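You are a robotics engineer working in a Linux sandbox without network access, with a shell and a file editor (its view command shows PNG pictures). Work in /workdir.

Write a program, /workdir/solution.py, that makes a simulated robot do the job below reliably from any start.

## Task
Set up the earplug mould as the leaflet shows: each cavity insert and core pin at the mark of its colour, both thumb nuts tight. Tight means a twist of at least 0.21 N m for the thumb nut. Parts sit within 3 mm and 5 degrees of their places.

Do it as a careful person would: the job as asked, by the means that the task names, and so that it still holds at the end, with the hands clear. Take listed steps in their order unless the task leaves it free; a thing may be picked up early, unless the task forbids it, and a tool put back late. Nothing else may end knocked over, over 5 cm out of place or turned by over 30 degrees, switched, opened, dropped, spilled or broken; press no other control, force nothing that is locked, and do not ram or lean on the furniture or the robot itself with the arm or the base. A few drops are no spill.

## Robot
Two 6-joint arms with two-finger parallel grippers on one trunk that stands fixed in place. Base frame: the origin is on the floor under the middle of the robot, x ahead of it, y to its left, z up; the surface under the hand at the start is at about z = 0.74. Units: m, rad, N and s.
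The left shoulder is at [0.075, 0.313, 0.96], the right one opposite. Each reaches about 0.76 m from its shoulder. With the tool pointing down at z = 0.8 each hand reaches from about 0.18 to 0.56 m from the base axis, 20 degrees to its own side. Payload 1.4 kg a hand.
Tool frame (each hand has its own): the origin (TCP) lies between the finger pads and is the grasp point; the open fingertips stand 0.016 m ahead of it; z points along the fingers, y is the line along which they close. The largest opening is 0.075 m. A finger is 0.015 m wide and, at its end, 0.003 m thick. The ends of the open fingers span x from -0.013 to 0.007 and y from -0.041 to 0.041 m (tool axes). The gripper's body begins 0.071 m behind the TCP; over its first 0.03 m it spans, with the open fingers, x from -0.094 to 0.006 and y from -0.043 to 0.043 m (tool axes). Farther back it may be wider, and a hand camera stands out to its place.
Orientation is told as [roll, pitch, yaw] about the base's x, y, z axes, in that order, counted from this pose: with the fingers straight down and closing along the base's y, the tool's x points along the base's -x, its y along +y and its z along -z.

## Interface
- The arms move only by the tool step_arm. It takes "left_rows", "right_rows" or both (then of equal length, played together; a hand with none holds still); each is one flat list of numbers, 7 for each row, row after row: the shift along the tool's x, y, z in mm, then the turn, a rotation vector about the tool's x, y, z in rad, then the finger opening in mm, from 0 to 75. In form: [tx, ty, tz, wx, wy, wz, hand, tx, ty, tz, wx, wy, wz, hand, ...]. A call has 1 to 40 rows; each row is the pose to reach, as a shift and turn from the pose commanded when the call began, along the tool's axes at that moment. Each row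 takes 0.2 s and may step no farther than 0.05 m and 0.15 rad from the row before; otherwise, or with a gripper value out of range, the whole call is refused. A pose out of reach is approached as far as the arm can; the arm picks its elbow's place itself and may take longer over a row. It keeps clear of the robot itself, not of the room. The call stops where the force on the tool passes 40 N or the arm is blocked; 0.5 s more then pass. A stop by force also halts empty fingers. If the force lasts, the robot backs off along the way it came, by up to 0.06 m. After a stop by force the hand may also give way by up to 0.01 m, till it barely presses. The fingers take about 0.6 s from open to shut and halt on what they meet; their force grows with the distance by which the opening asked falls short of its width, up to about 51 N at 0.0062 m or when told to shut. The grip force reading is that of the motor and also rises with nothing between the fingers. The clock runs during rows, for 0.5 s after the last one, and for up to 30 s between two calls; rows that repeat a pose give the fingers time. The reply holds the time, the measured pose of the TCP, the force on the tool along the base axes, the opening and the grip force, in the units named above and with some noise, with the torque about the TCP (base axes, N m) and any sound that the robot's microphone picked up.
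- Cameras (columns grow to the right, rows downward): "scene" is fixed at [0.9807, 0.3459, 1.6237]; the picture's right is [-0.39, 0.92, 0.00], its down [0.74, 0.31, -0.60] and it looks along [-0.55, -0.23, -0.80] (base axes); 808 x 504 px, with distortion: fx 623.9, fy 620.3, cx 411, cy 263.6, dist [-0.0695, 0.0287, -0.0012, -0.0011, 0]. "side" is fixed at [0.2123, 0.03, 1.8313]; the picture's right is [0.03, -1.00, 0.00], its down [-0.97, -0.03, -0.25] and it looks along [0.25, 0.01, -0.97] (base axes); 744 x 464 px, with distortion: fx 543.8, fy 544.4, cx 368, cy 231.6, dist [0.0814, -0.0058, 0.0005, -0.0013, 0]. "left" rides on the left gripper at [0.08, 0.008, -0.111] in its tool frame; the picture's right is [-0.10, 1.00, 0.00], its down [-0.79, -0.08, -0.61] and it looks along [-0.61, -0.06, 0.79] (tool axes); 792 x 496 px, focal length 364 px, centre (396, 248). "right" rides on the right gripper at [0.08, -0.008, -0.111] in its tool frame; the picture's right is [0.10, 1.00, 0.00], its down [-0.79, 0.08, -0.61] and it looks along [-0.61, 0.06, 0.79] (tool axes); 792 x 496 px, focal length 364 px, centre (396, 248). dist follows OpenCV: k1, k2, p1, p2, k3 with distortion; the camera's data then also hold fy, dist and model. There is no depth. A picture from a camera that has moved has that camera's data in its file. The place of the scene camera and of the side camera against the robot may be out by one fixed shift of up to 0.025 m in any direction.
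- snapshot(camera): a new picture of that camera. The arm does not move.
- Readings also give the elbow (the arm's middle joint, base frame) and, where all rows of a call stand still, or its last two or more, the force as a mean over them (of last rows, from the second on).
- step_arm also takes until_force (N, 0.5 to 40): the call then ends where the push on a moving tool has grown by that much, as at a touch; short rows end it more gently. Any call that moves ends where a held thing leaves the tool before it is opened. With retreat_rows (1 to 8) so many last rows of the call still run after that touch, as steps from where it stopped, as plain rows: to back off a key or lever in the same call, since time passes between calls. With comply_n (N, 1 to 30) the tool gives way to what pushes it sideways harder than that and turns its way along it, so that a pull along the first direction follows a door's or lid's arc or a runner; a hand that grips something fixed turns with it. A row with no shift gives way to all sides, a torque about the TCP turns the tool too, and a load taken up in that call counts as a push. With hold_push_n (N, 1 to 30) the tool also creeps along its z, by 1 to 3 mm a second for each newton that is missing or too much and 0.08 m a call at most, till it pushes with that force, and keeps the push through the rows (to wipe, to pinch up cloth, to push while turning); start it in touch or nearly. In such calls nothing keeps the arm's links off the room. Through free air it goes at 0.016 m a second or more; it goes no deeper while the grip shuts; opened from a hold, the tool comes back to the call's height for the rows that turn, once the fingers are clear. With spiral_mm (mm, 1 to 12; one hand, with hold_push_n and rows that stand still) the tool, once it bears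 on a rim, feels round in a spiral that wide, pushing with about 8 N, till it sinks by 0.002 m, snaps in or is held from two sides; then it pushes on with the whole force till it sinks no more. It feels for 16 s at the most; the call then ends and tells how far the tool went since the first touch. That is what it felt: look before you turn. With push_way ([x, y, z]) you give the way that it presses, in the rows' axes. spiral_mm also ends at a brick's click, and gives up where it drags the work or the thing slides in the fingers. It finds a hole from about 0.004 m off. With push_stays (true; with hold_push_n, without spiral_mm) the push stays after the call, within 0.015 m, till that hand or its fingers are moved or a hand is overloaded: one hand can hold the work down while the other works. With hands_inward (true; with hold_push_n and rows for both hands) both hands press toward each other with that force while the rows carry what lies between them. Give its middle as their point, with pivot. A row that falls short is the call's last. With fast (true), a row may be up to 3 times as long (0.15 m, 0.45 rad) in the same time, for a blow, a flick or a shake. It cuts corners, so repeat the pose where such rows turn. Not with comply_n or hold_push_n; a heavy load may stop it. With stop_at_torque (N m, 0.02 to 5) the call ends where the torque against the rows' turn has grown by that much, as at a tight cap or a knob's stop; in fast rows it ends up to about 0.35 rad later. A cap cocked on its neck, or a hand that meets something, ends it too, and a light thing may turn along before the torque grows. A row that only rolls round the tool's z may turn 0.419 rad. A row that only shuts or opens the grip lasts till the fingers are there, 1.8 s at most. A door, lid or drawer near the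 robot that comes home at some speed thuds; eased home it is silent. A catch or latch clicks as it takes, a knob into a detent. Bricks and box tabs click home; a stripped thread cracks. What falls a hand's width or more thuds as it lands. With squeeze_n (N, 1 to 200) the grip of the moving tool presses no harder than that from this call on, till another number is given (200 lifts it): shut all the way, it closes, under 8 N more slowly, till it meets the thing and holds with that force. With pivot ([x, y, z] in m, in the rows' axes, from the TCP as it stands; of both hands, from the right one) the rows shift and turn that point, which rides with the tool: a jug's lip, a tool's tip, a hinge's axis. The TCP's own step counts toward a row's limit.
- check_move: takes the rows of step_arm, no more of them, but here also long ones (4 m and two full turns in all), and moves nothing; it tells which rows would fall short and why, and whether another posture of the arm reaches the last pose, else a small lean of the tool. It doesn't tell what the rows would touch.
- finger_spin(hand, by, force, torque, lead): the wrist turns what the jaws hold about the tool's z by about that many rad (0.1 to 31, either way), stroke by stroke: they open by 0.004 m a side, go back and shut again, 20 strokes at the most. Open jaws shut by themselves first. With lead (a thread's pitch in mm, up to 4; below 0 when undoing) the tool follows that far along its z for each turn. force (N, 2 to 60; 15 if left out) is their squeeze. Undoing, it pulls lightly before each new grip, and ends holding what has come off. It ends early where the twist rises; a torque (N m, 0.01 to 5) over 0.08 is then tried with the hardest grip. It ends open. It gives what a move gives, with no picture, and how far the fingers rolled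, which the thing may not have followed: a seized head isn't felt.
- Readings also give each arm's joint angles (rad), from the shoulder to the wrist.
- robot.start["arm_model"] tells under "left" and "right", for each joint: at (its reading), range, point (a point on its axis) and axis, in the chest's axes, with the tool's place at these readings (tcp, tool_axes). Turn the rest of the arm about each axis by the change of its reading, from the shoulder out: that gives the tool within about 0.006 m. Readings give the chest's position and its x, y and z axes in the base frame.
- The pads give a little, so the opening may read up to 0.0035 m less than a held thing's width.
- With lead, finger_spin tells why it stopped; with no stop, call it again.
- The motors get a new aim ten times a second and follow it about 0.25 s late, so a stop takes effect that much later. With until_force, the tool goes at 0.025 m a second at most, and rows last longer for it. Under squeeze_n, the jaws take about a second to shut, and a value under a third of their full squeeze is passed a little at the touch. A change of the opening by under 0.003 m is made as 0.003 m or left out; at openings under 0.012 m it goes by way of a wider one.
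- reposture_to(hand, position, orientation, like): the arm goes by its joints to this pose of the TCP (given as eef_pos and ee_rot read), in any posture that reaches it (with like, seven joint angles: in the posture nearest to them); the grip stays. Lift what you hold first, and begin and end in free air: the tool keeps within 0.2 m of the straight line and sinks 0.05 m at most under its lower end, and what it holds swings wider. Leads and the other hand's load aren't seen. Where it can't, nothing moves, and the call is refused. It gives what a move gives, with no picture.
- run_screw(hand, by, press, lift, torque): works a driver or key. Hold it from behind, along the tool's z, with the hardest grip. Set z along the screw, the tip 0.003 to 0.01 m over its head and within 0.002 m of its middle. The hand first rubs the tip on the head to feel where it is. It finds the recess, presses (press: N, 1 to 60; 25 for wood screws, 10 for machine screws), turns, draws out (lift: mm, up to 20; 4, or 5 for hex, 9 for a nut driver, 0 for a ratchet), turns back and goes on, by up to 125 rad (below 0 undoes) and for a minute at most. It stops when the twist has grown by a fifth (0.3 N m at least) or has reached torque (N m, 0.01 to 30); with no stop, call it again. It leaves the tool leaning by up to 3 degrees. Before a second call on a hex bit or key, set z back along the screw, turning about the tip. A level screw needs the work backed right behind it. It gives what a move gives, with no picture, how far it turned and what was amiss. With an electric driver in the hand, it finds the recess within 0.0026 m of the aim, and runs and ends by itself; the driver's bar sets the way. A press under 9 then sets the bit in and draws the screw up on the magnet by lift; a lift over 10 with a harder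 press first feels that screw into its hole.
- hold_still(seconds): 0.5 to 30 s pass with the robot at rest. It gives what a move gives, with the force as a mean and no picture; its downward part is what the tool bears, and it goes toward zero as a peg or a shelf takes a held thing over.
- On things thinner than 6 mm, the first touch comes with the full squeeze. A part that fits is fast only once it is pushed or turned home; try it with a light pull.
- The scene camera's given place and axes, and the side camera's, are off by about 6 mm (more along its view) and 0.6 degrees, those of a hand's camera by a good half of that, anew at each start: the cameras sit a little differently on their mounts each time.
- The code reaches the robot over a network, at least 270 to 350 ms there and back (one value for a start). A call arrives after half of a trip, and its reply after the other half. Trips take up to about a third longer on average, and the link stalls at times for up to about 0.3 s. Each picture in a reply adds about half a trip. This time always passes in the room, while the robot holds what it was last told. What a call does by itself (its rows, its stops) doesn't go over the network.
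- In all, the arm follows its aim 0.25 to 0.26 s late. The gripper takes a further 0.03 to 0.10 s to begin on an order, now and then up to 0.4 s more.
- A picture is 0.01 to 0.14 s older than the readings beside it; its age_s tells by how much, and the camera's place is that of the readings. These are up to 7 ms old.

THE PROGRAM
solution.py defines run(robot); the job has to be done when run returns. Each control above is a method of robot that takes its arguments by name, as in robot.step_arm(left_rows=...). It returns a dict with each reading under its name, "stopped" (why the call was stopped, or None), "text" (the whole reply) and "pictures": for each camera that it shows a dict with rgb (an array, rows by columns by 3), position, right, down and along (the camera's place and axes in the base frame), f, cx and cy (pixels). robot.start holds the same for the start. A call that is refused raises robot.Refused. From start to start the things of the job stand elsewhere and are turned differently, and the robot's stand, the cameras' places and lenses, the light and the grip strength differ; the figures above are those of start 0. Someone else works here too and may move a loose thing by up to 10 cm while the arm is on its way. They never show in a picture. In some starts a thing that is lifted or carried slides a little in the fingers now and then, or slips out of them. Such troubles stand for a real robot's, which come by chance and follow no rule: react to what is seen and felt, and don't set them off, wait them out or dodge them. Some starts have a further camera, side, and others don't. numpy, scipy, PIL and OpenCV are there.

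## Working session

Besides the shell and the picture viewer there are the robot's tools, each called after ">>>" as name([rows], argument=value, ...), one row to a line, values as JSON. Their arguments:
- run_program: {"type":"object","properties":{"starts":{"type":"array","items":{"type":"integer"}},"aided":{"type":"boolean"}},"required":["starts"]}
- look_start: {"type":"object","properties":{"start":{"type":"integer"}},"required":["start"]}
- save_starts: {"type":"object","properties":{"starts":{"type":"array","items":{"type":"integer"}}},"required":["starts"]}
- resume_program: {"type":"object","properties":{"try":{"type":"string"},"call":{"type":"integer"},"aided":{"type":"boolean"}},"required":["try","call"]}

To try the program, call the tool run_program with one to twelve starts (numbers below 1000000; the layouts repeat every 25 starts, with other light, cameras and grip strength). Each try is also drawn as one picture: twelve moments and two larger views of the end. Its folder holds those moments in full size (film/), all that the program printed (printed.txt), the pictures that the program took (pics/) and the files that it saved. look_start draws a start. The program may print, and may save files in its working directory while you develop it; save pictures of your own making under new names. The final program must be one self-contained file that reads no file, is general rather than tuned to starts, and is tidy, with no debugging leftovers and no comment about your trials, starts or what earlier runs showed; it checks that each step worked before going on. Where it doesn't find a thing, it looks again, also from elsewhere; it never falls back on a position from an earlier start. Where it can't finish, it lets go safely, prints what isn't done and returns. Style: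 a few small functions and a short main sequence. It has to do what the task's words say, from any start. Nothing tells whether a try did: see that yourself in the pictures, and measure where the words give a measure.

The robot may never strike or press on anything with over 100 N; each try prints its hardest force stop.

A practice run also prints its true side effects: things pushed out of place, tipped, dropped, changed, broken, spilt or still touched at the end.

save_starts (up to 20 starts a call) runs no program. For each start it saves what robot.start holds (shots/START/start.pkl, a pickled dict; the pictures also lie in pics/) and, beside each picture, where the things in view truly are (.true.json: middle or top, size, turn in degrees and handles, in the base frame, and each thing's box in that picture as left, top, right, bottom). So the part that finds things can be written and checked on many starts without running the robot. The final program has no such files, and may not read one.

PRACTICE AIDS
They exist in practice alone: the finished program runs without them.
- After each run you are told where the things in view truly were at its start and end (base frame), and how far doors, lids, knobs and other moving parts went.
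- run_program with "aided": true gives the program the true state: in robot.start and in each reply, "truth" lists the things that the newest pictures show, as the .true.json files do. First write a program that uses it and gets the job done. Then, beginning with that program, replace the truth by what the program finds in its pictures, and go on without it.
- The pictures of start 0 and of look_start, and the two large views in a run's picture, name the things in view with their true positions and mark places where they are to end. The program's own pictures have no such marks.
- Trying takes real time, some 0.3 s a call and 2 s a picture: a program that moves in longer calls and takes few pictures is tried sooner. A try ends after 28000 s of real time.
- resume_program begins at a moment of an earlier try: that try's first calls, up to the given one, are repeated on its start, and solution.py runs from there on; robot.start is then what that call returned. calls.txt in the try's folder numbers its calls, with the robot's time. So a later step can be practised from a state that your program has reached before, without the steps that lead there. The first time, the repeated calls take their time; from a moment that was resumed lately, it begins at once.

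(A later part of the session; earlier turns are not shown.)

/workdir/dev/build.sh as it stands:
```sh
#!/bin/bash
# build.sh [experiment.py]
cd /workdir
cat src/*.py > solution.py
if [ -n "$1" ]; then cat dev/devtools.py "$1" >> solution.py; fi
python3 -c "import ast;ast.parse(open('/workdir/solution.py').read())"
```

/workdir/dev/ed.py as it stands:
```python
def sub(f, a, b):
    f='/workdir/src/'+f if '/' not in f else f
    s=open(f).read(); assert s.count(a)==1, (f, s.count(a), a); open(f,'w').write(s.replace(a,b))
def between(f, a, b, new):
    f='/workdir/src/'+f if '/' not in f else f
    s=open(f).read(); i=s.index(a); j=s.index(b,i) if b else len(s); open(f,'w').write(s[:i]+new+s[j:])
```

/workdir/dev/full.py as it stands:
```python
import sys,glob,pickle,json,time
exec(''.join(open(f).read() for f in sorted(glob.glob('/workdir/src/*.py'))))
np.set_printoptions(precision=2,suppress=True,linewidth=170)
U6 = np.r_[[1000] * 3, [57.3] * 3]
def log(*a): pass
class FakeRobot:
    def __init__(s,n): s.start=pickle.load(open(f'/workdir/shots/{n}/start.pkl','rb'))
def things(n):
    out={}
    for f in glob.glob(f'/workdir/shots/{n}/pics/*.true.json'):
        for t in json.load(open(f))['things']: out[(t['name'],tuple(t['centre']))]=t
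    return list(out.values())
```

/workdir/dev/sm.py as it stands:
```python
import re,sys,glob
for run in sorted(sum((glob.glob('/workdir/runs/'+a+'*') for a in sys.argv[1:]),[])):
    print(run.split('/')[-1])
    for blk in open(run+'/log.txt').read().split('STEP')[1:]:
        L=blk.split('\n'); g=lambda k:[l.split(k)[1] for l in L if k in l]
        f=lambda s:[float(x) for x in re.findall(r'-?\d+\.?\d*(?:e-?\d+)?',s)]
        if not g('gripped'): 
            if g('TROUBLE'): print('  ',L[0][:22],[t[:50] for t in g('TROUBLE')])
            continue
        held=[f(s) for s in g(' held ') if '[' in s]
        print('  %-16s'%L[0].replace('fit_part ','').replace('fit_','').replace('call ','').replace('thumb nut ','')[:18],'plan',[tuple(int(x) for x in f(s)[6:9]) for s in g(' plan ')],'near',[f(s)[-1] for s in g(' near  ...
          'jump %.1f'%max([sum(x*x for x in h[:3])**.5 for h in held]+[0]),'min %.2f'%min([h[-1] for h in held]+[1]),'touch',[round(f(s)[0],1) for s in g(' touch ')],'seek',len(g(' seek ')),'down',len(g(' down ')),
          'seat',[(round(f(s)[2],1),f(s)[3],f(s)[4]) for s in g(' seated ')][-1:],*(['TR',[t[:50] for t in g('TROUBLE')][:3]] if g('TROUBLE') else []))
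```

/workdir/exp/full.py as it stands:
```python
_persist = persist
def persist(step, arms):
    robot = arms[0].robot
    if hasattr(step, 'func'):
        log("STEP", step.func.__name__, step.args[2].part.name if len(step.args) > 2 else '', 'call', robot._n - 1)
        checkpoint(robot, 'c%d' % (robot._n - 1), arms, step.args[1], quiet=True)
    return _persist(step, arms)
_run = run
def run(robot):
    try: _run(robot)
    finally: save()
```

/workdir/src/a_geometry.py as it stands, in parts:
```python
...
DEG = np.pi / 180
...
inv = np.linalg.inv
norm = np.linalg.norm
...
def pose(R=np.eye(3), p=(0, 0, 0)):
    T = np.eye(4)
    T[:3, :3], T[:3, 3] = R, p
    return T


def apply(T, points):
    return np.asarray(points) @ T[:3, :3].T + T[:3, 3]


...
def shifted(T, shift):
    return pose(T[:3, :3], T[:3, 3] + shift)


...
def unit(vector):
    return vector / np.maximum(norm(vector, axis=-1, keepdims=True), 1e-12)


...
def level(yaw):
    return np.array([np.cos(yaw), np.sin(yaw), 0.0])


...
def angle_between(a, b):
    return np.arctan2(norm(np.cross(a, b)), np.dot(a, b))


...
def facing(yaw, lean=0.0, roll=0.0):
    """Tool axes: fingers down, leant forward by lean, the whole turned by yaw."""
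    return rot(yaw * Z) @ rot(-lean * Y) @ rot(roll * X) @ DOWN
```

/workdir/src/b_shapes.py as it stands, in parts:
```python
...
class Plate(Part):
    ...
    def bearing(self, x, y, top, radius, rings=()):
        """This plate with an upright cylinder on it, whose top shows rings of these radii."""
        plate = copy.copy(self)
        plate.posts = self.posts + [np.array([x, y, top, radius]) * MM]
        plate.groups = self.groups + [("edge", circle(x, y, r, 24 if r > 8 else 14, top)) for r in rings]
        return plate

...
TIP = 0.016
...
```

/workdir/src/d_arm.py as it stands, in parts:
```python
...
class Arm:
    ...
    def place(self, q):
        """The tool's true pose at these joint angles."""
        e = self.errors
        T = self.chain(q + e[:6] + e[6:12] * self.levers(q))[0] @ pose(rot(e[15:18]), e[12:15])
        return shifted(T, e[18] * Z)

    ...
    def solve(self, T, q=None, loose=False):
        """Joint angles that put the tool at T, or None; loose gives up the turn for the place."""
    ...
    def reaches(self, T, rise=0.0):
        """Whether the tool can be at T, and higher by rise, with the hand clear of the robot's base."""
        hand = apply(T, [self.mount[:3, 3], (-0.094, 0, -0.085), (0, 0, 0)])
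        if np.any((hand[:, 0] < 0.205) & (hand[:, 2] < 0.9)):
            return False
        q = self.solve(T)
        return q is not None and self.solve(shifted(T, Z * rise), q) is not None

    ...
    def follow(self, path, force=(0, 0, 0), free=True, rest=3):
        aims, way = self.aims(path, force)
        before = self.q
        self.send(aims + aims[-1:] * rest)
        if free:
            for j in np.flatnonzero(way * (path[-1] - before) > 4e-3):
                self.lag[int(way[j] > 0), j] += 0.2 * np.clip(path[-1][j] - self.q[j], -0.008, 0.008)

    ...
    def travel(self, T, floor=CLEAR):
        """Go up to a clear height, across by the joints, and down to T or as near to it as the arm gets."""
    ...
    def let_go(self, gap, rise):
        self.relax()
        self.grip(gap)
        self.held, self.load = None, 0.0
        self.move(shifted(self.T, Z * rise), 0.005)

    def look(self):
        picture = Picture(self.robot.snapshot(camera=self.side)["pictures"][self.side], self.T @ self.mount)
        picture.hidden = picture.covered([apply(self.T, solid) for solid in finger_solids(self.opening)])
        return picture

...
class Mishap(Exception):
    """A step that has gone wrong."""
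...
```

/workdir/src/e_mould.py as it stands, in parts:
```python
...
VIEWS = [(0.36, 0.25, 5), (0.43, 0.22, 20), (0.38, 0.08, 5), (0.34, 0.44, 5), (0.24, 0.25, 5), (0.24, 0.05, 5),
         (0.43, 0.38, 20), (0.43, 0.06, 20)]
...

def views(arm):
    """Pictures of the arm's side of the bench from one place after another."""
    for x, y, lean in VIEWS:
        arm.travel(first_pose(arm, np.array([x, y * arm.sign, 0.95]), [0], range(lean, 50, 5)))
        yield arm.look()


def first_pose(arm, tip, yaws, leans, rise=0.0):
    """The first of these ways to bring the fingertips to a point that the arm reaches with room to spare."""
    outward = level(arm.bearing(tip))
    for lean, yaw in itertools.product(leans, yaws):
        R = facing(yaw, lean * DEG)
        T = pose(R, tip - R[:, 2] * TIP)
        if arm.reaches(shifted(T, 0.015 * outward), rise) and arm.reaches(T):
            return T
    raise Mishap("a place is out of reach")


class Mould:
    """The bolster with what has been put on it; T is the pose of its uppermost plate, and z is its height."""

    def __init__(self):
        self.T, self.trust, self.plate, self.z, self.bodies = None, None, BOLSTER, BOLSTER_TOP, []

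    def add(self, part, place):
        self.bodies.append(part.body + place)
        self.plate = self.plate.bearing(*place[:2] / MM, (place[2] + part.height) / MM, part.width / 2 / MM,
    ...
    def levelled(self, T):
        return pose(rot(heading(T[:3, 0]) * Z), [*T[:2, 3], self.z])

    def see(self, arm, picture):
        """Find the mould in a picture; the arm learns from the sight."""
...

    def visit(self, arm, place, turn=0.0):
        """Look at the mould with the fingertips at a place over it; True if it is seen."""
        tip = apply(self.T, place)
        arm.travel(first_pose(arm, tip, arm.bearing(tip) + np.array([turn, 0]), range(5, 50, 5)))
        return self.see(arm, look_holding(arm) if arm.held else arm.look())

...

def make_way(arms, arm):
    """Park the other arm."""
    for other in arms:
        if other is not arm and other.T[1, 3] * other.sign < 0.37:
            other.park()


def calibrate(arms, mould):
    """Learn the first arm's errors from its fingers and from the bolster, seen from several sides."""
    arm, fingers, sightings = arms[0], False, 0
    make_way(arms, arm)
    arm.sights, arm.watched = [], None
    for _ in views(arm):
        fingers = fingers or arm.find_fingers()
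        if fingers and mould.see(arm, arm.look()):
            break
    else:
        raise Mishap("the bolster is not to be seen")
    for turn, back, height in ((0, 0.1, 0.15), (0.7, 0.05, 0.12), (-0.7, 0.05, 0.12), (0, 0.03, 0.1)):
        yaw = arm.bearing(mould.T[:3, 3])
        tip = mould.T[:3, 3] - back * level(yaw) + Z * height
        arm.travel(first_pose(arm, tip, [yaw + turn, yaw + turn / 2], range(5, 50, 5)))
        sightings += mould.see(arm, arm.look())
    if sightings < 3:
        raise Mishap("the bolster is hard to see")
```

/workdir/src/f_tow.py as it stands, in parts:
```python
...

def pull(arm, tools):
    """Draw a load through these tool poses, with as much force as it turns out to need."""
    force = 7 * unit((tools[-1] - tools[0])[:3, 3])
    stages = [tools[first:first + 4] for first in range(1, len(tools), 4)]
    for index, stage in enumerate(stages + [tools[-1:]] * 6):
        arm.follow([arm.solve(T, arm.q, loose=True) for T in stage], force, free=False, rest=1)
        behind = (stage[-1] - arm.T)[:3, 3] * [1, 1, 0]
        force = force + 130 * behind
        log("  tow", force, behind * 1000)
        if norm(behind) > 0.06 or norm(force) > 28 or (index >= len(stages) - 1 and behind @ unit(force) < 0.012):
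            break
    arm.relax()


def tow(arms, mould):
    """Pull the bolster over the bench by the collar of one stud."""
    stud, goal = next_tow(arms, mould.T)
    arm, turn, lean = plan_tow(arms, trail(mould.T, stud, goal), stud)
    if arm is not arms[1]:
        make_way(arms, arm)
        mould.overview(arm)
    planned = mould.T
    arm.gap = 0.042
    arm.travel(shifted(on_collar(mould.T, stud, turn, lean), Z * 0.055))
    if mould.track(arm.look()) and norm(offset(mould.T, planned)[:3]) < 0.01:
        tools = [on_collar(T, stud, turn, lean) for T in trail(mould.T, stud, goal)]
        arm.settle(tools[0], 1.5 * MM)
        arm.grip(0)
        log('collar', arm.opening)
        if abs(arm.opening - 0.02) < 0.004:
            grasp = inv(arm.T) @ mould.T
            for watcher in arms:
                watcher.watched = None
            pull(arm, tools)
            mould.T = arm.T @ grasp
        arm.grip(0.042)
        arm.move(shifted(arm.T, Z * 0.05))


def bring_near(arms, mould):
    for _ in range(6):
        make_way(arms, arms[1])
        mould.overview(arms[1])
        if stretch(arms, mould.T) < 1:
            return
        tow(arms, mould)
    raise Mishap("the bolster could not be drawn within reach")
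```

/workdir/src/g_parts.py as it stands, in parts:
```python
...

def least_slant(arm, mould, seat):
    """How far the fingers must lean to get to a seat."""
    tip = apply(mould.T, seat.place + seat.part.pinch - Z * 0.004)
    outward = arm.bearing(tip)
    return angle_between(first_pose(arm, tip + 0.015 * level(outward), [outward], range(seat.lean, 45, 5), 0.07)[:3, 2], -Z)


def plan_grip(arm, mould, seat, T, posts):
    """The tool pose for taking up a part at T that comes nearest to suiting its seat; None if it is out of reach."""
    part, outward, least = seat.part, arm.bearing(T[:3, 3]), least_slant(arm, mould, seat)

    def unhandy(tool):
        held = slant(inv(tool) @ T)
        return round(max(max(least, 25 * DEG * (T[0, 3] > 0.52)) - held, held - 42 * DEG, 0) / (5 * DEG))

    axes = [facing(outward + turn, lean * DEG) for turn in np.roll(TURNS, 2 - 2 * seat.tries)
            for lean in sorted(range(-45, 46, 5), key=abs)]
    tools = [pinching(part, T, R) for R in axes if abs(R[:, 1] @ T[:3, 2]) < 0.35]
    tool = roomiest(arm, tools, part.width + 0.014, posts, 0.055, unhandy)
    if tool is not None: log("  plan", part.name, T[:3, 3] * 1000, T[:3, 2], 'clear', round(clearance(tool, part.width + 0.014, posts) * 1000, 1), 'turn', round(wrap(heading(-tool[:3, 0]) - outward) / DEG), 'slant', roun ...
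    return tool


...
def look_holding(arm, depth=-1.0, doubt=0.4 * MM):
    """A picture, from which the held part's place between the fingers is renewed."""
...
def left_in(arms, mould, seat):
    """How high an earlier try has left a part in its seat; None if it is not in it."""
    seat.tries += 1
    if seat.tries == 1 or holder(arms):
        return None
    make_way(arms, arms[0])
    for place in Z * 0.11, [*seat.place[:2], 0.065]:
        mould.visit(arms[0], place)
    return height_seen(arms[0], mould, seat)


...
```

>>> run_program(starts=[26,34,35,36,37,38])

```text
start 26: the program ran to its end; ended at 1734 s after 876 calls; force stops 0; side effects: none; picture: runs/044_start26/film.png
truly, at the start (base frame, m): mould bolster middle [0.47, -0.013, 0.773], turned 40.0 degrees; cavity insert middle [0.459, 0.212, 0.758], turned -86.0 degrees; core pin middle [0.58, 0.204, 0.764], turned -86.0 degrees; cavity insert middle [0.453, 0.308, 0.758], turned -86.0 degrees; core pin middle [0.535, 0.201, 0.764], turned -86.0 degrees; cavity insert middle [0.462, 0.165, 0.758], turned -86.0 degrees; core pin middle [0.575, 0.284, 0.764], turned -86.0 degrees; cavity insert middle [0.456, 0.26, 0.758], turned -86.0 degrees; core pin middle [0.53, 0.281, 0.764], turned -86.0 degrees; mould lid plate middle [0.569, -0.244, 0.761], turned -91.0 degrees; filling nozzle middle [0.469, -0.242, 0.76], turned -91.0 degrees; thumb nut middle [0.47, -0.182, 0.752], turned -91.0 degrees; thumb nut middle [0.443, -0.333, 0.752], turned 15.0 degrees; plate tray middle [0.519, -0.243, 0.748], turned -91.0 degrees; insert tray middle [0.513, 0.24, 0.754], turned -86.0 degrees
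truly, at the end (base frame, m): mould bolster middle [0.356, -0.096, 0.773], turned 45.0 degrees; cavity insert middle [0.324, -0.132, 0.768], turned -103.0 degrees; core pin middle [0.323, -0.133, 0.788], turned -115.0 degrees; cavity insert middle [0.346, -0.11, 0.768], turned 167.0 degrees; core pin middle [0.346, -0.11, 0.788], turned -120.0 degrees; cavity insert middle [0.368, -0.087, 0.768], turned -178.0 degrees; core pin middle [0.368, -0.087, 0.788], turned 167.0 degrees; cavity insert middle [0.392, -0.064, 0.768], turned 153.0 degrees; core pin middle [0.391, -0.065, 0.788], turned -80.0 degrees; mould lid plate middle [0.353, -0.094, 0.787], turned 45.0 degrees; filling nozzle middle [0.34, -0.082, 0.798], turned -134.0 degrees; thumb nut middle [0.29, -0.156, 0.8], turned -47.0 degrees; thumb nut middle [0.415, -0.032, 0.8], turned -8.0 degrees; plate tray middle [0.518, -0.242, 0.748], turned -91.0 degrees; insert tray middle [0.513, 0.24, 0.754], turned -86.0 degrees
trouble: the right arm stopped in row 3 (right hand): the arm was blocked; the commanded pose is now the measured one
thumb nut tight: the wrist reads 0.48 N m
thumb nut tight: the wrist reads 0.45 N m
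the mould is set up

start 34: the program ran to its end; ended at 1788 s after 913 calls; force stops 0; side effects: none; picture: runs/044_start34/film.png
truly, at the start (base frame, m): mould bolster middle [0.488, 0.033, 0.773], turned 48.0 degrees; cavity insert middle [0.449, 0.243, 0.758], turned -92.0 degrees; core pin middle [0.569, 0.223, 0.764], turned -92.0 degrees; cavity insert middle [0.453, 0.339, 0.758], turned -92.0 degrees; core pin middle [0.524, 0.225, 0.764], turned -92.0 degrees; cavity insert middle [0.448, 0.195, 0.758], turned -92.0 degrees; core pin middle [0.571, 0.303, 0.764], turned -92.0 degrees; cavity insert middle [0.451, 0.291, 0.758], turned -92.0 degrees; core pin middle [0.526, 0.305, 0.764], turned -92.0 degrees; mould lid plate middle [0.558, -0.229, 0.761], turned -98.0 degrees; filling nozzle middle [0.459, -0.214, 0.76], turned -99.0 degrees; thumb nut middle [0.468, -0.155, 0.752], turned -99.0 degrees; thumb nut middle [0.439, -0.332, 0.75], turned 150.0 degrees; plate tray middle [0.509, -0.221, 0.748], turned -99.0 degrees; insert tray middle [0.505, 0.265, 0.754], turned -92.0 degrees
truly, at the end (base frame, m): mould bolster middle [0.348, -0.075, 0.773], turned 50.0 degrees; cavity insert middle [0.319, -0.113, 0.768], turned -141.0 degrees; core pin middle [0.319, -0.113, 0.788], turned -121.0 degrees; cavity insert middle [0.34, -0.089, 0.768], turned 159.0 degrees; core pin middle [0.34, -0.089, 0.788], turned 165.0 degrees; cavity insert middle [0.36, -0.064, 0.768], turned -64.0 degrees; core pin middle [0.36, -0.064, 0.788], turned -113.0 degrees; cavity insert middle [0.381, -0.039, 0.768], turned 146.0 degrees; core pin middle [0.381, -0.04, 0.788], turned 151.0 degrees; mould lid plate middle [0.345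, -0.073, 0.787], turned 50.0 degrees; filling nozzle middle [0.333, -0.062, 0.798], turned -140.0 degrees; thumb nut middle [0.289, -0.14, 0.8], turned -58.0 degrees; thumb nut middle [0.402, -0.005, 0.8], turned 131.0 degrees; insert tray middle [0.505, 0.266, 0.754], turned -92.0 degrees; plate tray middle [0.509, -0.221, 0.748], turned -99.0 degrees
trouble: the right arm stopped in row 3 (right hand): the arm was blocked; the commanded pose is now the measured one
thumb nut tight: the wrist reads 0.50 N m
thumb nut tight: the wrist reads 0.45 N m
the mould is set up

start 35: the program ran to its end; ended at 1995 s after 974 calls; force stops 0; side effects: none; picture: runs/044_start35/film.png
truly, at the start (base frame, m): mould bolster middle [0.504, 0.021, 0.773], turned 151.0 degrees; cavity insert middle [0.46, 0.234, 0.758], turned -93.0 degrees; core pin middle [0.579, 0.211, 0.764], turned -93.0 degrees; cavity insert middle [0.466, 0.33, 0.758], turned -93.0 degrees; core pin middle [0.534, 0.214, 0.764], turned -93.0 degrees; cavity insert middle [0.457, 0.186, 0.758], turned -93.0 degrees; core pin middle [0.583, 0.291, 0.764], turned -93.0 degrees; cavity insert middle [0.463, 0.282, 0.758], turned -93.0 degrees; core pin middle [0.539, 0.294, 0.764], turned -93.0 degrees; mould lid plate middle [0.564, -0.215, 0.761], turned -95.0 degrees; filling nozzle middle [0.464, -0.207, 0.76], turned -95.0 degrees; thumb nut middle [0.469, -0.147, 0.752], turned -95.0 degrees; thumb nut middle [0.459, -0.266, 0.752], turned -95.0 degrees; plate tray middle [0.514, -0.211, 0.748], turned -95.0 degrees; insert tray middle [0.516, 0.255, 0.754], turned -93.0 degrees
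truly, at the end (base frame, m): mould bolster middle [0.37, -0.082, 0.773], turned -138.0 degrees; cavity insert middle [0.404, -0.049, 0.768], turned -31.0 degrees; core pin middle [0.405, -0.049, 0.788], turned -159.0 degrees; cavity insert middle [0.381, -0.07, 0.768], turned -66.0 degrees; core pin middle [0.381, -0.07, 0.788], turned 169.0 degrees; cavity insert middle [0.356, -0.091, 0.768], turned -60.0 degrees; core pin middle [0.357, -0.092, 0.788], turned 155.0 degrees; cavity insert middle [0.333, -0.113, 0.768], turned 123.0 degrees; core pin middle [0.333, -0.113, 0.788], turned 140.0 degrees; mould lid plate middle [0.373, -0.085, 0.787], turned -138.0 degrees; filling nozzle middle [0.384, -0.098, 0.798], turned -157.0 degrees; thumb nut middle [0.438, -0.027, 0.8], turned -53.0 degrees; thumb nut middle [0.307, -0.144, 0.8], turned -128.0 degrees; insert tray middle [0.516, 0.254, 0.754], turned -93.0 degrees; plate tray middle [0.514, -0.211, 0.748], turned -95.0 degrees
trouble: the left arm stopped in row 2 (left hand): the arm was blocked; the commanded pose is now the measured one
trouble: the left arm stopped in row 4 (left hand): the held thing left the tool; the commanded pose is now the measured one
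thumb nut tight: the wrist reads 0.50 N m
thumb nut tight: the wrist reads 0.48 N m
the mould is set up

start 36: the program ran to its end; ended at 234 s after 125 calls; force stops 0; side effects: none; picture: runs/044_start36/film.png
truly, at the start (base frame, m): mould bolster middle [0.56, 0.091, 0.773], turned -174.0 degrees; cavity insert middle [0.453, 0.268, 0.758], turned -91.0 degrees; core pin middle [0.572, 0.25, 0.764], turned -91.0 degrees; cavity insert middle [0.455, 0.364, 0.758], turned -91.0 degrees; core pin middle [0.527, 0.251, 0.764], turned -91.0 degrees; cavity insert middle [0.452, 0.221, 0.758], turned -91.0 degrees; core pin middle [0.574, 0.33, 0.764], turned -91.0 degrees; cavity insert middle [0.454, 0.316, 0.758], turned -91.0 degrees; core pin middle [0.529, 0.331, 0.764], turned -91.0 degrees; mould lid plate middle [0.55, -0.217, 0.761], turned -94.0 degrees; filling nozzle middle [0.45, -0.21, 0.76], turned -94.0 degrees; thumb nut middle [0.454, -0.15, 0.752], turned -94.0 degrees; thumb nut middle [0.421, -0.255, 0.752], turned -155.0 degrees; plate tray middle [0.5, -0.213, 0.748], turned -94.0 degrees; insert tray middle [0.508, 0.291, 0.754], turned -91.0 degrees
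truly, at the end (base frame, m): mould bolster middle [0.44, 0.094, 0.773], turned -175.0 degrees; cavity insert middle [0.453, 0.268, 0.758], turned -91.0 degrees; core pin middle [0.572, 0.25, 0.764], turned -91.0 degrees; cavity insert middle [0.455, 0.364, 0.758], turned -91.0 degrees; core pin middle [0.527, 0.251, 0.764], turned -91.0 degrees; cavity insert middle [0.452, 0.221, 0.758], turned -91.0 degrees; core pin middle [0.574, 0.33, 0.764], turned -91.0 degrees; cavity insert middle [0.454, 0.316, 0.758], turned -91.0 degrees; core pin middle [0.529, 0.331, 0.764], turned -91.0 degrees; mould lid plate middle [0.55, -0.217, 0.761], turned -94.0 degrees; filling nozzle middle [0.45, -0.21, 0.76], turned -94.0 degrees; thumb nut middle [0.454, -0.15, 0.752], turned -94.0 degrees; thumb nut middle [0.421, -0.255, 0.752], turned -155.0 degrees; insert tray middle [0.508, 0.291, 0.754], turned -91.0 degrees; plate tray middle [0.5, -0.213, 0.748], turned -94.0 degrees
trouble: a place is out of reach
trouble: the left arm stopped in row 5 (left hand): the held thing left the tool; the commanded pose is now the measured one
trouble: a place is out of reach
trouble: a place is out of reach
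trouble: a place is out of reach
trouble: a place is out of reach
not done: bolster, green insert, blue insert, red insert, purple insert, lid, first thumb nut, second thumb nut, green pin, blue pin, red pin, purple pin, nozzle

start 37: the program ran to its end; ended at 1869 s after 939 calls; force stops 0; side effects: none; picture: runs/044_start37/film.png
truly, at the start (base frame, m): mould bolster middle [0.535, -0.005, 0.773], turned 25.0 degrees; cavity insert middle [0.457, 0.237, 0.758], turned -94.0 degrees; core pin middle [0.576, 0.213, 0.764], turned -94.0 degrees; cavity insert middle [0.464, 0.333, 0.758], turned -94.0 degrees; core pin middle [0.531, 0.216, 0.764], turned -94.0 degrees; cavity insert middle [0.454, 0.189, 0.758], turned -94.0 degrees; core pin middle [0.581, 0.293, 0.764], turned -94.0 degrees; cavity insert middle [0.461, 0.285, 0.758], turned -94.0 degrees; core pin middle [0.537, 0.296, 0.764], turned -94.0 degrees; mould lid plate middle [0.563, -0.214, 0.761], turned -87.0 degrees; filling nozzle middle [0.463, -0.219, 0.76], turned -87.0 degrees; thumb nut middle [0.46, -0.159, 0.752], turned -87.0 degrees; thumb nut middle [0.472, -0.368, 0.748], turned 169.0 degrees; plate tray middle [0.513, -0.217, 0.748], turned -87.0 degrees; insert tray middle [0.514, 0.257, 0.754], turned -94.0 degrees
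truly, at the end (base frame, m): mould bolster middle [0.345, -0.086, 0.773], turned 41.0 degrees; cavity insert middle [0.31, -0.119, 0.768], turned -93.0 degrees; core pin middle [0.31, -0.118, 0.788], turned -172.0 degrees; cavity insert middle [0.334, -0.098, 0.768], turned -56.0 degrees; core pin middle [0.334, -0.098, 0.788], turned -126.0 degrees; cavity insert middle [0.358, -0.076, 0.768], turned -70.0 degrees; core pin middle [0.359, -0.077, 0.788], turned 121.0 degrees; cavity insert middle [0.383, -0.056, 0.768], turned 129.0 degrees; core pin middle [0.383, -0.056, 0.788], turned -73.0 degrees; mould lid plate middle [0.342, -0.083, 0.787], turned 41.0 degrees; filling nozzle middle [0.331, -0.069, 0.798], turned -136.0 degrees; thumb nut middle [0.275, -0.14, 0.8], turned -29.0 degrees; thumb nut middle [0.409, -0.025, 0.8], turned 140.0 degrees; insert tray middle [0.514, 0.258, 0.754], turned -94.0 degrees; plate tray middle [0.513, -0.217, 0.748], turned -87.0 degrees
trouble: the right arm stopped in row 2 (right hand): the arm was blocked; the commanded pose is now the measured one
trouble: the right arm stopped in row 8 (right hand): the held thing left the tool; the commanded pose is now the measured one
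thumb nut tight: the wrist reads 0.45 N m
thumb nut tight: the wrist reads 0.50 N m
the mould is set up

start 38: the program ran to its end; ended at 1842 s after 941 calls; force stops 0; side effects: none; picture: runs/044_start38/film.png
truly, at the start (base frame, m): mould bolster middle [0.53, -0.05, 0.773], turned 165.0 degrees; cavity insert middle [0.455, 0.142, 0.758], turned -96.0 degrees; core pin middle [0.573, 0.114, 0.764], turned -96.0 degrees; cavity insert middle [0.464, 0.238, 0.758], turned -96.0 degrees; core pin middle [0.528, 0.119, 0.764], turned -96.0 degrees; cavity insert middle [0.45, 0.094, 0.758], turned -96.0 degrees; core pin middle [0.58, 0.194, 0.764], turned -96.0 degrees; cavity insert middle [0.459, 0.19, 0.758], turned -96.0 degrees; core pin middle [0.536, 0.198, 0.764], turned -96.0 degrees; mould lid plate middle [0.563, -0.311, 0.761], turned -86.0 degrees; filling nozzle middle [0.463, -0.317, 0.76], turned -86.0 degrees; thumb nut middle [0.459, -0.257, 0.752], turned -86.0 degrees; thumb nut middle [0.484, -0.436, 0.75], turned 123.0 degrees; plate tray middle [0.513, -0.314, 0.748], turned -86.0 degrees; insert tray middle [0.512, 0.161, 0.754], turned -96.0 degrees
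truly, at the end (base frame, m): mould bolster middle [0.388, -0.009, 0.773], turned 147.0 degrees; cavity insert middle [0.43, -0.033, 0.768], turned -17.0 degrees; core pin middle [0.43, -0.033, 0.788], turned -140.0 degrees; cavity insert middle [0.403, -0.016, 0.768], turned -130.0 degrees; core pin middle [0.404, -0.016, 0.788], turned -98.0 degrees; cavity insert middle [0.376, 0.001, 0.768], turned -112.0 degrees; core pin middle [0.376, 0.001, 0.788], turned -22.0 degrees; cavity insert middle [0.35, 0.019, 0.768], turned -95.0 degrees; core pin middle [0.35, 0.019, 0.788], turned 166.0 degrees; mould lid plate middle [0.386, -0.012, 0.787], turned 147.0 degrees; filling nozzle middle [0.377, -0.026, 0.798], turned -31.0 degrees; thumb nut middle [0.46, -0.06, 0.8], turned -83.0 degrees; thumb nut middle [0.312, 0.036, 0.8], turned -166.0 degrees; plate tray middle [0.513, -0.314, 0.748], turned -86.0 degrees; insert tray middle [0.512, 0.161, 0.754], turned -96.0 degrees
trouble: the left arm stopped in row 3 (left hand): the arm was blocked; the commanded pose is now the measured one
thumb nut tight: the wrist reads 0.45 N m
trouble: the right arm stopped in row 13 (right hand): the held thing left the tool; the commanded pose is now the measured one
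thumb nut tight: the wrist reads 0.45 N m
the mould is set up
```

```bash
cd /workdir; python3 dev/sm.py 044 | grep -v "TR \[" | awk '{print}' | cut -c1-170 | grep -v "insert\|pin" ; python3 dev/sm.py 044 | grep "TR \[" | cut -c1-330; awk '/STEP bring_near/{f=1} f' runs/044_start36/log.txt | cut -c1-170 | head -70
```

```text
044_start26
    bring_near  call 25 [' the right arm stopped in row 3 (right hand): the ']
   lid lid 208     plan [] near [1.0] open [56.0] jump 0.4 min 0.57 touch [] seek 1 down 1 seat [(-0.2, 0.98, 1.0)]
   nut 241         plan [(11, 0, 0)] near [0.92] open [26.3] jump 1.5 min 0.86 touch [-6.0] seek 1 down 2 seat [(-1.0, 0.83, 1.0)]
   nut 462         plan [(44, 0, 5)] near [0.78] open [26.3] jump 0.8 min 0.89 touch [-2.0] seek 2 down 1 seat [(-0.5, 0.88, 1.0)]
   nozzle 829      plan [(31, 0, 25)] near [0.87] open [18.5] jump 0.4 min 0.87 touch [-3.7] seek 2 down 2 seat [(-0.5, 0.9, 1.0)]
044_start34
    bring_near  call 25 [' the right arm stopped in row 3 (right hand): the ']
   lid lid 230     plan [] near [1.0] open [55.8] jump 0.1 min 0.55 touch [] seek 1 down 1 seat [(-1.0, 0.96, 1.0)]
   nut 263         plan [(13, 0, 0)] near [0.82] open [26.9] jump 1.5 min 0.87 touch [-6.1] seek 1 down 2 seat [(-0.2, 0.86, 1.0)]
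   nut 501         plan [(63, -3, 10)] near [0.92] open [26.9] jump 0.7 min 0.91 touch [-7.2] seek 1 down 3 seat [(-1.4, 0.83, 1.0)]
   nozzle 876      plan [(30, 0, 25)] near [0.87] open [18.2] jump 0.4 min 0.91 touch [-4.2] seek 1 down 1 seat [(0.0, 0.96, 1.0)]
044_start35
    bring_near  call 25 [' the left arm stopped in row 2 (left hand): the ar']
   lid lid 297     plan [] near [1.0] open [55.9] jump 3.0 min 0.77 touch [] seek 1 down 2 seat [(0.8, 0.99, 1.0)]
   nut 330         plan [(8, 0, 10)] near [0.88] open [26.7] jump 0.6 min 0.93 touch [-3.1] seek 2 down 3 seat [(-0.8, 0.85, 1.0)]
   nut 551         plan [(13, 0, 0)] near [0.89] open [26.5] jump 1.0 min 0.90 touch [-6.5] seek 1 down 3 seat [(-1.1, 0.91, 1.0)]
   nozzle 932      plan [(27, 0, 25)] near [0.96] open [18.4] jump 0.2 min 0.87 touch [-4.3] seek 1 down 1 seat [(-0.3, 0.87, 1.0)]
044_start36
    bring_near  call 28 [' a place is out of reach', ' the left arm stopped in row 5 (left hand): the he', ' a place is out of reach', ' a place is out of reach', ' a pla
044_start37
    bring_near  call 25 [' the right arm stopped in row 2 (right hand): the ']
   lid lid 225     plan [] near [1.0] open [56.2] jump 0.9 min 0.56 touch [] seek 1 down 2 seat [(-1.0, 0.99, 1.0)]
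   nut 533         plan [(84, 0, 10)] near [0.85] open [27.0] jump 0.5 min 0.90 touch [-2.2] seek 2 down 1 seat [(-1.2, 0.87, 0.88)]
   nozzle 901      plan [(51, 0, 25)] near [0.96] open [18.6] jump 0.4 min 0.88 touch [-6.8] seek 1 down 1 seat [(-0.5, 0.98, 0.94)]
044_start38
    bring_near  call 25 [' the left arm stopped in row 3 (left hand): the ar']
   lid lid 218     plan [] near [0.99] open [55.8] jump 1.2 min 0.62 touch [] seek 2 down 5 seat [(1.4, 0.99, 1.0)]
   nut 264         plan [(15, 0, 10)] near [0.88] open [26.6] jump 0.5 min 0.94 touch [-1.9] seek 2 down 2 seat [(-0.7, 0.83, 1.0)]
   nozzle 903      plan [(60, 0, 25)] near [0.92] open [18.7] jump 1.6 min 0.98 touch [-4.8] seek 1 down 1 seat [(-0.5, 0.98, 0.94)]
   green insert 75 plan [(9, 0, 10), (6, -25, 40), (0, 46, 53), (81, 50, 15)] near [0.94] open [22.7] jump 7.7 min 0.77 touch [-1.9] seek 2 down 3 seat [(0.1, 0.75, 1.0)] TR [' the left arm stopped in row 4 (left hand): the he']
   nut 260         plan [(10, 0, 0), (11, -25, 0)] near [0.92] open [26.2] jump 0.7 min 0.79 touch [-6.2] seek 1 down 1 seat [(-1.0, 0.82, 0.94)] TR [' the right arm stopped in row 8 (right hand): the ']
   nut 477         plan [(58, -2, 7), (60, -27, 13)] near [0.87] open [26.6] jump 2.3 min 0.80 touch [-4.9] seek 1 down 2 seat [(0.3, 0.89, 1.0)] TR [' the right arm stopped in row 13 (right hand): the']
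[15] STEP bring_near  call 28
[18] TROUBLE a place is out of reach
[19]    learn 6 0.8 [-1.08  0.09 -0.04 -0.09 -0.   -0.31] [ 0.    7.97 -4.74 60.02 38.47 12.49]
[20]    learn 6 0.9 [-0.19  0.25  0.48  0.66  1.18  0.46] [ -0.01  -9.83  -3.98 -11.28  44.07  35.33]
[21]    track [-0.19 -2.08  0.7  -0.21  0.05 -0.4 ] 0.95 231
[21] collar 0.0205
[21]   tow [-10.22   0.5    0.  ] [-24.77   1.81  -0.  ]
[21]   tow [-15.02   0.98   0.  ] [-36.97   3.69  -0.  ]
[21]   tow [-18.     1.27   0.  ] [-22.9    2.23  -0.  ]
[21]   tow [-19.37   1.21   0.  ] [-10.51  -0.45  -0.  ]
[21] STOP stopped in row 5 (left hand): the held thing left the tool; the commanded pose is now the measured one 0.0 [0.21 0.13 0.81] []
[21] TROUBLE the left arm stopped in row 5 (left hand): the held thing left the tool; the commanded pose is now the measured one
[24] TROUBLE a place is out of reach
[27] TROUBLE a place is out of reach
[30] TROUBLE a place is out of reach
[33] TROUBLE a place is out of reach
```

```bash
cd /workdir && for s in 26 34 35 37 38; do echo == $s; awk '/STEP bring_near/{f=1} /STEP fit_part/{f=0} f' runs/044_start$s/log.txt | grep "tow\|STOP\|collar" | cut -c1-200 | sed 's/stopped in//; s/; the commanded pose is now the measured one//; s/ \+/ /g' | tr '\n' '|' ; echo; done
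```

```text
== 26
[15] collar 0.0205|[15] tow [-7.1 2.21 0. ] [-6.86 -7.96 -0. ]|[15] tow [-9.62 0.99 0. ] [-19.4 -9.39 -0. ]|[15] tow [-13.84 0.56 0. ] [-32.46 -3.3 -0. ]|[15] tow [-16.99 0.17 0. ] [-24.28 -2.98 -0. ]|[15] STOP row 3 (right hand): the arm was blocked 0.0205 [ 0.32 -0.01 0.79] []|[17] collar 0.0203|[17] tow [-2.96 -8.05 0. ] [-9.02 -9.83 0. ]|[17] tow [ -5.12 -10.83 0. ] [-16.68 -21.39 0. ]|[17] tow [ -6.16 -11.81 0. ] [-7.97 -7.52 0. ]|[17] tow [ -6.89 -13.07 0. ] [-5.59 -9.75 0. ]|[17] tow [ -6.12 -12.55 0. ] [5.88 4.01 0. ]|
== 34
[15] collar 0.0205|[15] tow [-7.05 2.31 0. ] [-5.64 -5.48 -0. ]|[15] tow [-9.33 1.39 0. ] [-17.57 -7.11 -0. ]|[15] tow [-13.29 0.92 0. ] [-30.48 -3.61 -0. ]|[15] tow [-16.92 0.59 0. ] [-27.88 -2.51 -0. ]|[15] tow [-19.53 0.38 0. ] [-20.1 -1.65 -0. ]|[15] STOP row 3 (right hand): the arm was blocked 0.0203 [0.31 0.03 0.79] []|[21] collar 0.0205|[21] tow [-1.88 -7.31 0. ] [-7.24 -2.87 0. ]|[21] tow [ -3.49 -10.19 0. ] [-12.42 -22.14 0. ]|[21] tow [ -4.23 -11.81 0. ] [ -5.66 -12.48 0. ]|[21] tow [ -4.91 -13.79 0. ] [ -5.24 -15.2 0. ]|[21] tow [ -5.04 -14.9 0. ] [-0.97 -8.56 0. ]|[21] tow [ -4.76 -15.42 0. ] [ 2.11 -4.03 0. ]|
== 35
[16] collar 0.0205|[16] tow [-8.43 -1.39 0. ] [-13.01 3.92 0. ]|[16] tow [-11.85 -0.5 0. ] [-26.29 6.87 0. ]|[16] tow [-15.51 0.37 0. ] [-28.19 6.7 0. ]|[16] tow [-17.46 0.81 0. ] [-15.01 3.4 0. ]|[16] tow [-19.13 0.83 0. ] [-12.86 0.11 0. ]|[16] STOP row 2 (left hand): the arm was blocked 0.0203 [0.3 0.02 0.79] []|[22] collar 0.0205|[22] tow [ 0.55 -6.08 0. ] [3.76 7.05 0. ]|[22] tow [ 0.41 -5.38 0. ] [-1.05 5.41 0. ]|[22] tow [ 0.2 -7.95 0. ] [ -1.62 -19.76 0. ]|[22] tow [-0.42 -9.81 0. ] [ -4.74 -14.29 0. ]|[22] tow [ -0.73 -11.27 0. ] [ -2.42 -11.27 0. ]|[22] tow [ -0.95 -11.69 0. ] [-1.67 -3.25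 0. ]|
== 37
[15] collar 0.0205|[15] tow [-8.97 1.38 0. ] [-16.11 0.33 -0. ]|[15] tow [-11.86 0.49 0. ] [-22.24 -6.81 -0. ]|[15] tow [-14.47 -0.28 0. ] [-20.08 -5.9 -0. ]|[15] tow [-16.42 -0.78 0. ] [-15.05 -3.83 -0. ]|[15] tow [-17.85 -0.81 0. ] [-10.98 -0.28 -0. ]|[15] tow [-18.78 -0.59 0. ] [-7.14 1.72 -0. ]|[17] collar 0.0205|[17] tow [-1.42 -7.3 0. ] [-4.08 -2.76 -0. ]|[17] tow [-2.81 -8.58 0. ] [-10.72 -9.85 0. ]|[17] tow [ -4.74 -10.48 0. ] [-14.81 -14.57 0. ]|[17] tow [ -6.32 -12.23 0. ] [-12.14 -13.44 0. ]|[17] tow [ -7.25 -13.49 0. ] [-7.15 -9.74 0. ]|[17] STOP row 2 (right hand): the arm was blocked 0.0207 [ 0.29 -0.15 0.79] ["right hand out of reach, approached as far as the arm canrow 1 (ro|
== 38
[15] collar 0.0202|[15] tow [-10.01 -1.96 0. ] [-23.84 -6.52 -0. ]|[15] tow [-14.88 -3.07 0. ] [-37.49 -8.57 -0. ]|[15] tow [-16.73 -3.37 0. ] [-14.2 -2.25 -0. ]|[15] tow [-17.36 -3.38 0. ] [-4.84 -0.13 -0. ]|[15] tow [-17.12 -3.07 0. ] [ 1.81 2.43 -0. ]|[17] collar 0.0202|[17] tow [-2.59 6.47 0. ] [-5.86 -2.2 -0. ]|[17] tow [-4.05 6.54 0. ] [-11.23 0.51 -0. ]|[17] tow [-5.72 7.69 0. ] [-12.8 8.84 -0. ]|[17] tow [-7.36 8.71 0. ] [-12.62 7.86 -0. ]|[17] tow [-8.91 9.62 0. ] [-11.93 7.04 -0. ]|[17] tow [-10.23 10.16 0. ] [-10.16 4.1 -0. ]|[20] collar 0.0205|[20] tow [-3.48 8.31 0. ] [-8.86 13.18 0. ]|[20] tow [-5.63 11.08 0. ] [-16.54 21.25 0. ]|[20] STOP row 3 (left hand): the arm was blocked 0.0209 [0.31 0.04 0.79] []|
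```

```bash
cd /workdir && for s in 35 37 38; do echo == $s; grep -n -B7 -A3 "STOP.*held thing" runs/044_start$s/log.txt | cut -c1-210 | sed 's/; the commanded pose is now the measured one//'; done; awk '/STEP fit_part green insert/{f=1} /STEP fit_part blue insert/{f=0} f' runs/044_start35/log.txt | grep "plan\|put down\|near\|gripped\|loose\|held" | cut -c1-170
```

```text
== 35
58-[32]    held [ 0.02  0.03 -0.07 -0.05 -0.09  0.04] 0.88
59-[33]    held [ 0.36  0.22 -0.46 -0.04 -0.13  0.03] 0.82
60-[33]    learn 7 1.1 [0.54 1.25 0.63 1.59 1.38 0.47] [  0.    -7.24  -8.48 -23.29 -12.28  -8.69]
61-[34]    held [ 0.06  0.12 -0.08 -0.1  -0.07  0.08] 0.88
62-[34]    track [ 0.28 -0.18  0.17 -0.12  0.17 -1.14] 0.38 67
63-[34]    track [ 1.37 -1.17  0.95 -0.63  0.55 -0.14] 0.93 175
64-[34]   at [ 2.3  -3.97 29.29]
65:[34] STOP stopped in row 4 (left hand): the held thing left the tool 0.0 [ 0.41 -0.05  0.81] []
66-[34] TROUBLE the left arm stopped in row 4 (left hand): the held thing left the tool
67-[34] STOP lost its load 0.0 [ 0.41 -0.05  0.81] []
68-[35]    learn 8 1.1 [ 1.5   0.85  0.48 -0.28  0.04  0.04] [  0.    -7.09  -9.02 -24.39 -11.58 -10.4 ]
== 37
222-[82]   plan thumb nut [ 479.67 -160.17  737.62] [0. 0. 1.] clear 10.9 turn 0 slant 0 [ 0.  0. -1.]
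223-[83]    blob 2768 0.94 [ 476.6  -160.36  742.45    0.      0.      1.  ]
224-[83]    blob 313 0 False
225-[84]   near thumb nut [ 476.68 -158.98  742.67] [0. 0. 1.] 0.89
226-[85]   near thumb nut [ 476.51 -159.5   743.34] [0.01 0.01 1.  ] 0.86
227-[86]   near thumb nut [ 476.73 -159.31  743.28] [0.01 0.01 1.  ] 0.82
228-[86]   gripped 0.0262
229:[86] STOP stopped in row 8 (right hand): the held thing left the tool 0.0 [ 0.48 -0.16  0.79] []
230-[86] TROUBLE the right arm stopped in row 8 (right hand): the held thing left the tool
231-[86] STOP lost its load 0.0 [ 0.48 -0.16  0.79] []
232-[87]    learn 11 0.9 [-1.32  0.93  0.05 -1.01 -1.46 -0.38] [  0.03  -8.06 -10.17 -52.52  -0.2  -18.27]
== 38
406-[111]    blob 2407 0.94 [ 469.79 -439.66  740.52    0.08   -0.27    0.96]
407-[111]    blob 157 0 False
408-[111]    blob 139 0 False
409-[112]   near thumb nut [ 471.49 -440.57  740.51] [ 0.07 -0.27  0.96] 0.83
410-[113]   near thumb nut [ 471.32 -440.29  739.61] [ 0.07 -0.26  0.96] 0.87
411-[114]   near thumb nut [ 471.33 -440.21  739.67] [ 0.07 -0.26  0.96] 0.85
412-[114]   gripped 0.0266
413:[114] STOP stopped in row 13 (right hand): the held thing left the tool 0.0 [ 0.47 -0.45  0.8 ] []
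414-[114] TROUBLE the right arm stopped in row 13 (right hand): the held thing left the tool
415-[114] STOP lost its load 0.0 [ 0.47 -0.45  0.8 ] []
416-[115]    learn 13 1.0 [-0.38  0.72 -0.7   2.18  0.44  0.09] [  0.01   1.25  14.51  32.09  15.69 -29.57]
[24]   plan green insert [470.16 234.06 741.36] [0. 0. 1.] clear 9.1 turn 0 slant 10 [ 0.17 -0.03 -0.98]
[26]   plan green insert [543.46 248.57 739.7 ] [0. 0. 1.] clear 6.5 turn -25 slant 40 [ 0.55 -0.33 -0.77]
[28]   near green insert [540.97 246.65 744.49] [0.01 0.   1.  ] 0.85
[29]   near green insert [542.38 245.38 743.75] [0.01 0.01 1.  ] 0.8
[30]   near green insert [542.39 245.39 743.46] [0.   0.01 1.  ] 0.84
[30]   gripped 0.0227
[31]    held [-0.1  -0.12 -0.28  0.01 -0.71 -0.01] 0.84
[32]    held [ 0.02  0.03 -0.07 -0.05 -0.09  0.04] 0.88
[33]    held [ 0.36  0.22 -0.46 -0.04 -0.13  0.03] 0.82
[34]    held [ 0.06  0.12 -0.08 -0.1  -0.07  0.08] 0.88
[34] STOP stopped in row 4 (left hand): the held thing left the tool; the commanded pose is now the measured one 0.0 [ 0.41 -0.05  0.81] []
[34] TROUBLE the left arm stopped in row 4 (left hand): the held thing left the tool; the commanded pose is now the measured one
[40]   plan green insert [412.35 -52.51 760.12] [ 0.55 -0.04  0.84] clear 0.6 turn 46 slant 53 [ 0.34  0.08 -0.94]
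[42]   near green insert [410.94 -52.53 758.57] [ 0.6  -0.05  0.8 ] 0.7
[43]   near green insert [408.18 -52.69 763.25] [ 0.61 -0.05  0.79] 0.82
[44]   near green insert [408.13 -52.53 763.73] [ 0.61 -0.05  0.79] 0.82
[44]   gripped 0.0224
[45]    loose 0.77 0.77
[45]    loose 0.77 0.81
[45]    held [ 0.39  0.33 -0.35 -0.11 -0.02  0.17] 0.77
[46]    loose 0.4 0.68
[46]    loose 0.68 0.85
[46]    held [-0.89 -0.66  7.62  0.08 -6.15 -0.12] 0.85
[46]   put down [300.   330.   776.09] [ 0.    0.71 -0.71] [0.   0.11 0.99]
[51]   plan green insert [295.69 341.67 740.64] [0. 0. 1.] clear 81.2 turn 50 slant 15 [ 0.13  0.22 -0.97]
[53]   near green insert [297.35 342.76 741.41] [0. 0. 1.] 0.81
[54]   near green insert [297.25 342.84 740.79] [0.01 0.   1.  ] 0.79
[55]   near green insert [297.27 342.56 740.81] [0.   0.01 1.  ] 0.94
[55]   gripped 0.0221
[56]    held [-0.24 -0.13  0.27 -0.06  0.11  0.02] 0.94
[57]    held [-0.03  0.14  0.14 -0.1  -0.05  0.03] 0.85
[58]    held [ 0.13 -0.04 -0.08 -0.04  0.43  0.01] 0.92
[59]    held [ 0.2   0.05 -0.2  -0.03  0.12  0.01] 0.89
[60]    held [-0.    0.   -0.08  0.05 -0.04 -0.01] 0.88
[61]    held [-0.04  0.05  0.   -0.08 -0.01  0.02] 0.98
[62]    held [-0.05 -0.04 -0.17  0.03 -0.47 -0.01] 0.95
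```

```bash
cd /workdir && python3 - <<'EOF'
exec(open('/workdir/dev/ed.py').read())
between('e_mould.py','def views(arm)','class Mould','''def views(arm):
    """Pictures of the arm's side of the bench from one place after another."""
    for x, y, lean in VIEWS:
        T = pointing(arm, np.array([x, y * arm.sign, 0.95]), lean)
        if T is not None:
            arm.travel(T)
            yield arm.look()


def pointing(arm, point, least_lean, distance=0.0, turn=0.0, rise=0.0):
    """The most upright tool pose in easy reach whose fingertips point at a point from a distance, or None."""
    outward = arm.bearing(point)
    for lean, yaw in itertools.product(range(least_lean, 50, 5), (outward + turn, outward + turn / 2)):
        R = facing(yaw, lean * DEG)
        T = pose(R, point - R[:, 2] * (TIP + distance))
        if arm.reaches(shifted(T, 0.015 * level(outward)), rise) and arm.reaches(T):
            return T
    return None


''')
between('e_mould.py','    def visit(self','def make_way','''    def visit(self, arm, distance, turn=0.0, place=(0, 0, 0)):
        """Look at a place of the mould from a distance; True if the mould is seen."""
        T = pointing(arm, apply(self.T, place), 10, distance, turn)
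        if T is None:
            return False
        arm.travel(T)
        return self.see(arm, look_holding(arm) if arm.held else arm.look())

    def overview(self, arm):
        """Look at the mould, and search for it if it is not where it was."""
        if not (any(self.visit(arm, *view) for view in ((0.11, 0), (0.12, 0.6), (0.12, -0.6), (0.18, 0)))
                or any(self.see(arm, picture) for picture in views(arm))):
            raise Mishap("the mould is not to be seen")


''')
between('e_mould.py','    for turn, back, height in',None,'''    if sum(mould.visit(arm, *view) for view in ((0.18, 0), (0.13, 0.7), (0.13, -0.7), (0.11, 0))) < 2:
        raise Mishap("the bolster is hard to see")
''')
sub('e_mould.py','arm, fingers, sightings = arms[0], False, 0','arm, fingers = arms[0], False')
sub('g_parts.py','''    for place in Z * 0.11, [*seat.place[:2], 0.065]:
        mould.visit(arms[0], place)
''','''    mould.visit(arms[0], 0.12)
    mould.visit(arms[0], 0.075, place=seat.place * [1, 1, 0])
''')
between('g_parts.py','def least_slant','def plan_grip','''def least_slant(arm, mould, seat):
    """How far the fingers must lean to get to a seat."""
    tip = apply(mould.T, seat.place + seat.part.pinch - Z * 0.004)
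    T = pointing(arm, tip + 0.015 * level(arm.bearing(tip)), seat.lean, rise=0.07)
    if T is None:
        raise Mishap(f"the place of the {seat.part.name} is out of reach")
    return angle_between(T[:3, 2], -Z)


''')
between('f_tow.py','def pull(','def tow(','''def pull(arm, mould, tools):
    """Draw the bolster through these tool poses with as much force as it needs, taking some of its weight."""
    force, grasp = 6 * unit((tools[-1] - tools[0])[:3, 3]), inv(arm.T) @ mould.T
    stages = [tools[first:first + 4] for first in range(1, len(tools), 4)]
    for index, stage in enumerate(stages + [tools[-1:]] * 6):
        arm.follow([arm.solve(T, arm.q, loose=True) for T in stage], force + 7 * Z, free=False, rest=1)
        mould.T = mould.levelled(arm.T @ grasp)
        behind = (stage[-1] - arm.T)[:3, 3] * [1, 1, 0]
        force = force + 130 * behind
        log("  tow", force, behind * 1000, (stage[-1] - arm.T)[2, 3] * 1000)
        if norm(behind) > 0.06 or norm(force) > 25 or (index >= len(stages) - 1 and behind @ unit(force) < 0.012):
            break


''')
between('f_tow.py','            grasp = inv(arm.T) @ mould.T\n','def bring_near','''            for watcher in arms:
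                watcher.watched = None
            pull(arm, mould, tools)
        arm.let_go(0.042, 0.05)


''')
EOF
grep -n first_pose src/*.py; sed -n '/^def tow/,/^def bring/p' src/f_tow.py
cat > exp/e16.py <<'EOF'
_steps = steps
def steps(arms, mould):
    return list(_steps(arms, mould))[:3]
EOF
cat exp/full.py >> exp/e16.py; dev/build.sh exp/e16.py
```

```text
def tow(arms, mould):
    """Pull the bolster over the bench by the collar of one stud."""
    stud, goal = next_tow(arms, mould.T)
    arm, turn, lean = plan_tow(arms, trail(mould.T, stud, goal), stud)
    if arm is not arms[1]:
        make_way(arms, arm)
        mould.overview(arm)
    planned = mould.T
    arm.gap = 0.042
    arm.travel(shifted(on_collar(mould.T, stud, turn, lean), Z * 0.055))
    if mould.track(arm.look()) and norm(offset(mould.T, planned)[:3]) < 0.01:
        tools = [on_collar(T, stud, turn, lean) for T in trail(mould.T, stud, goal)]
        arm.settle(tools[0], 1.5 * MM)
        arm.grip(0)
        log('collar', arm.opening)
        if abs(arm.opening - 0.02) < 0.004:
            for watcher in arms:
                watcher.watched = None
            pull(arm, mould, tools)
        arm.let_go(0.042, 0.05)


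def bring_near(arms, mould):
```

```bash
cd /workdir && dev/build.sh exp/full.py && cp -r src dev/src_045
```

```text
(no output)
```

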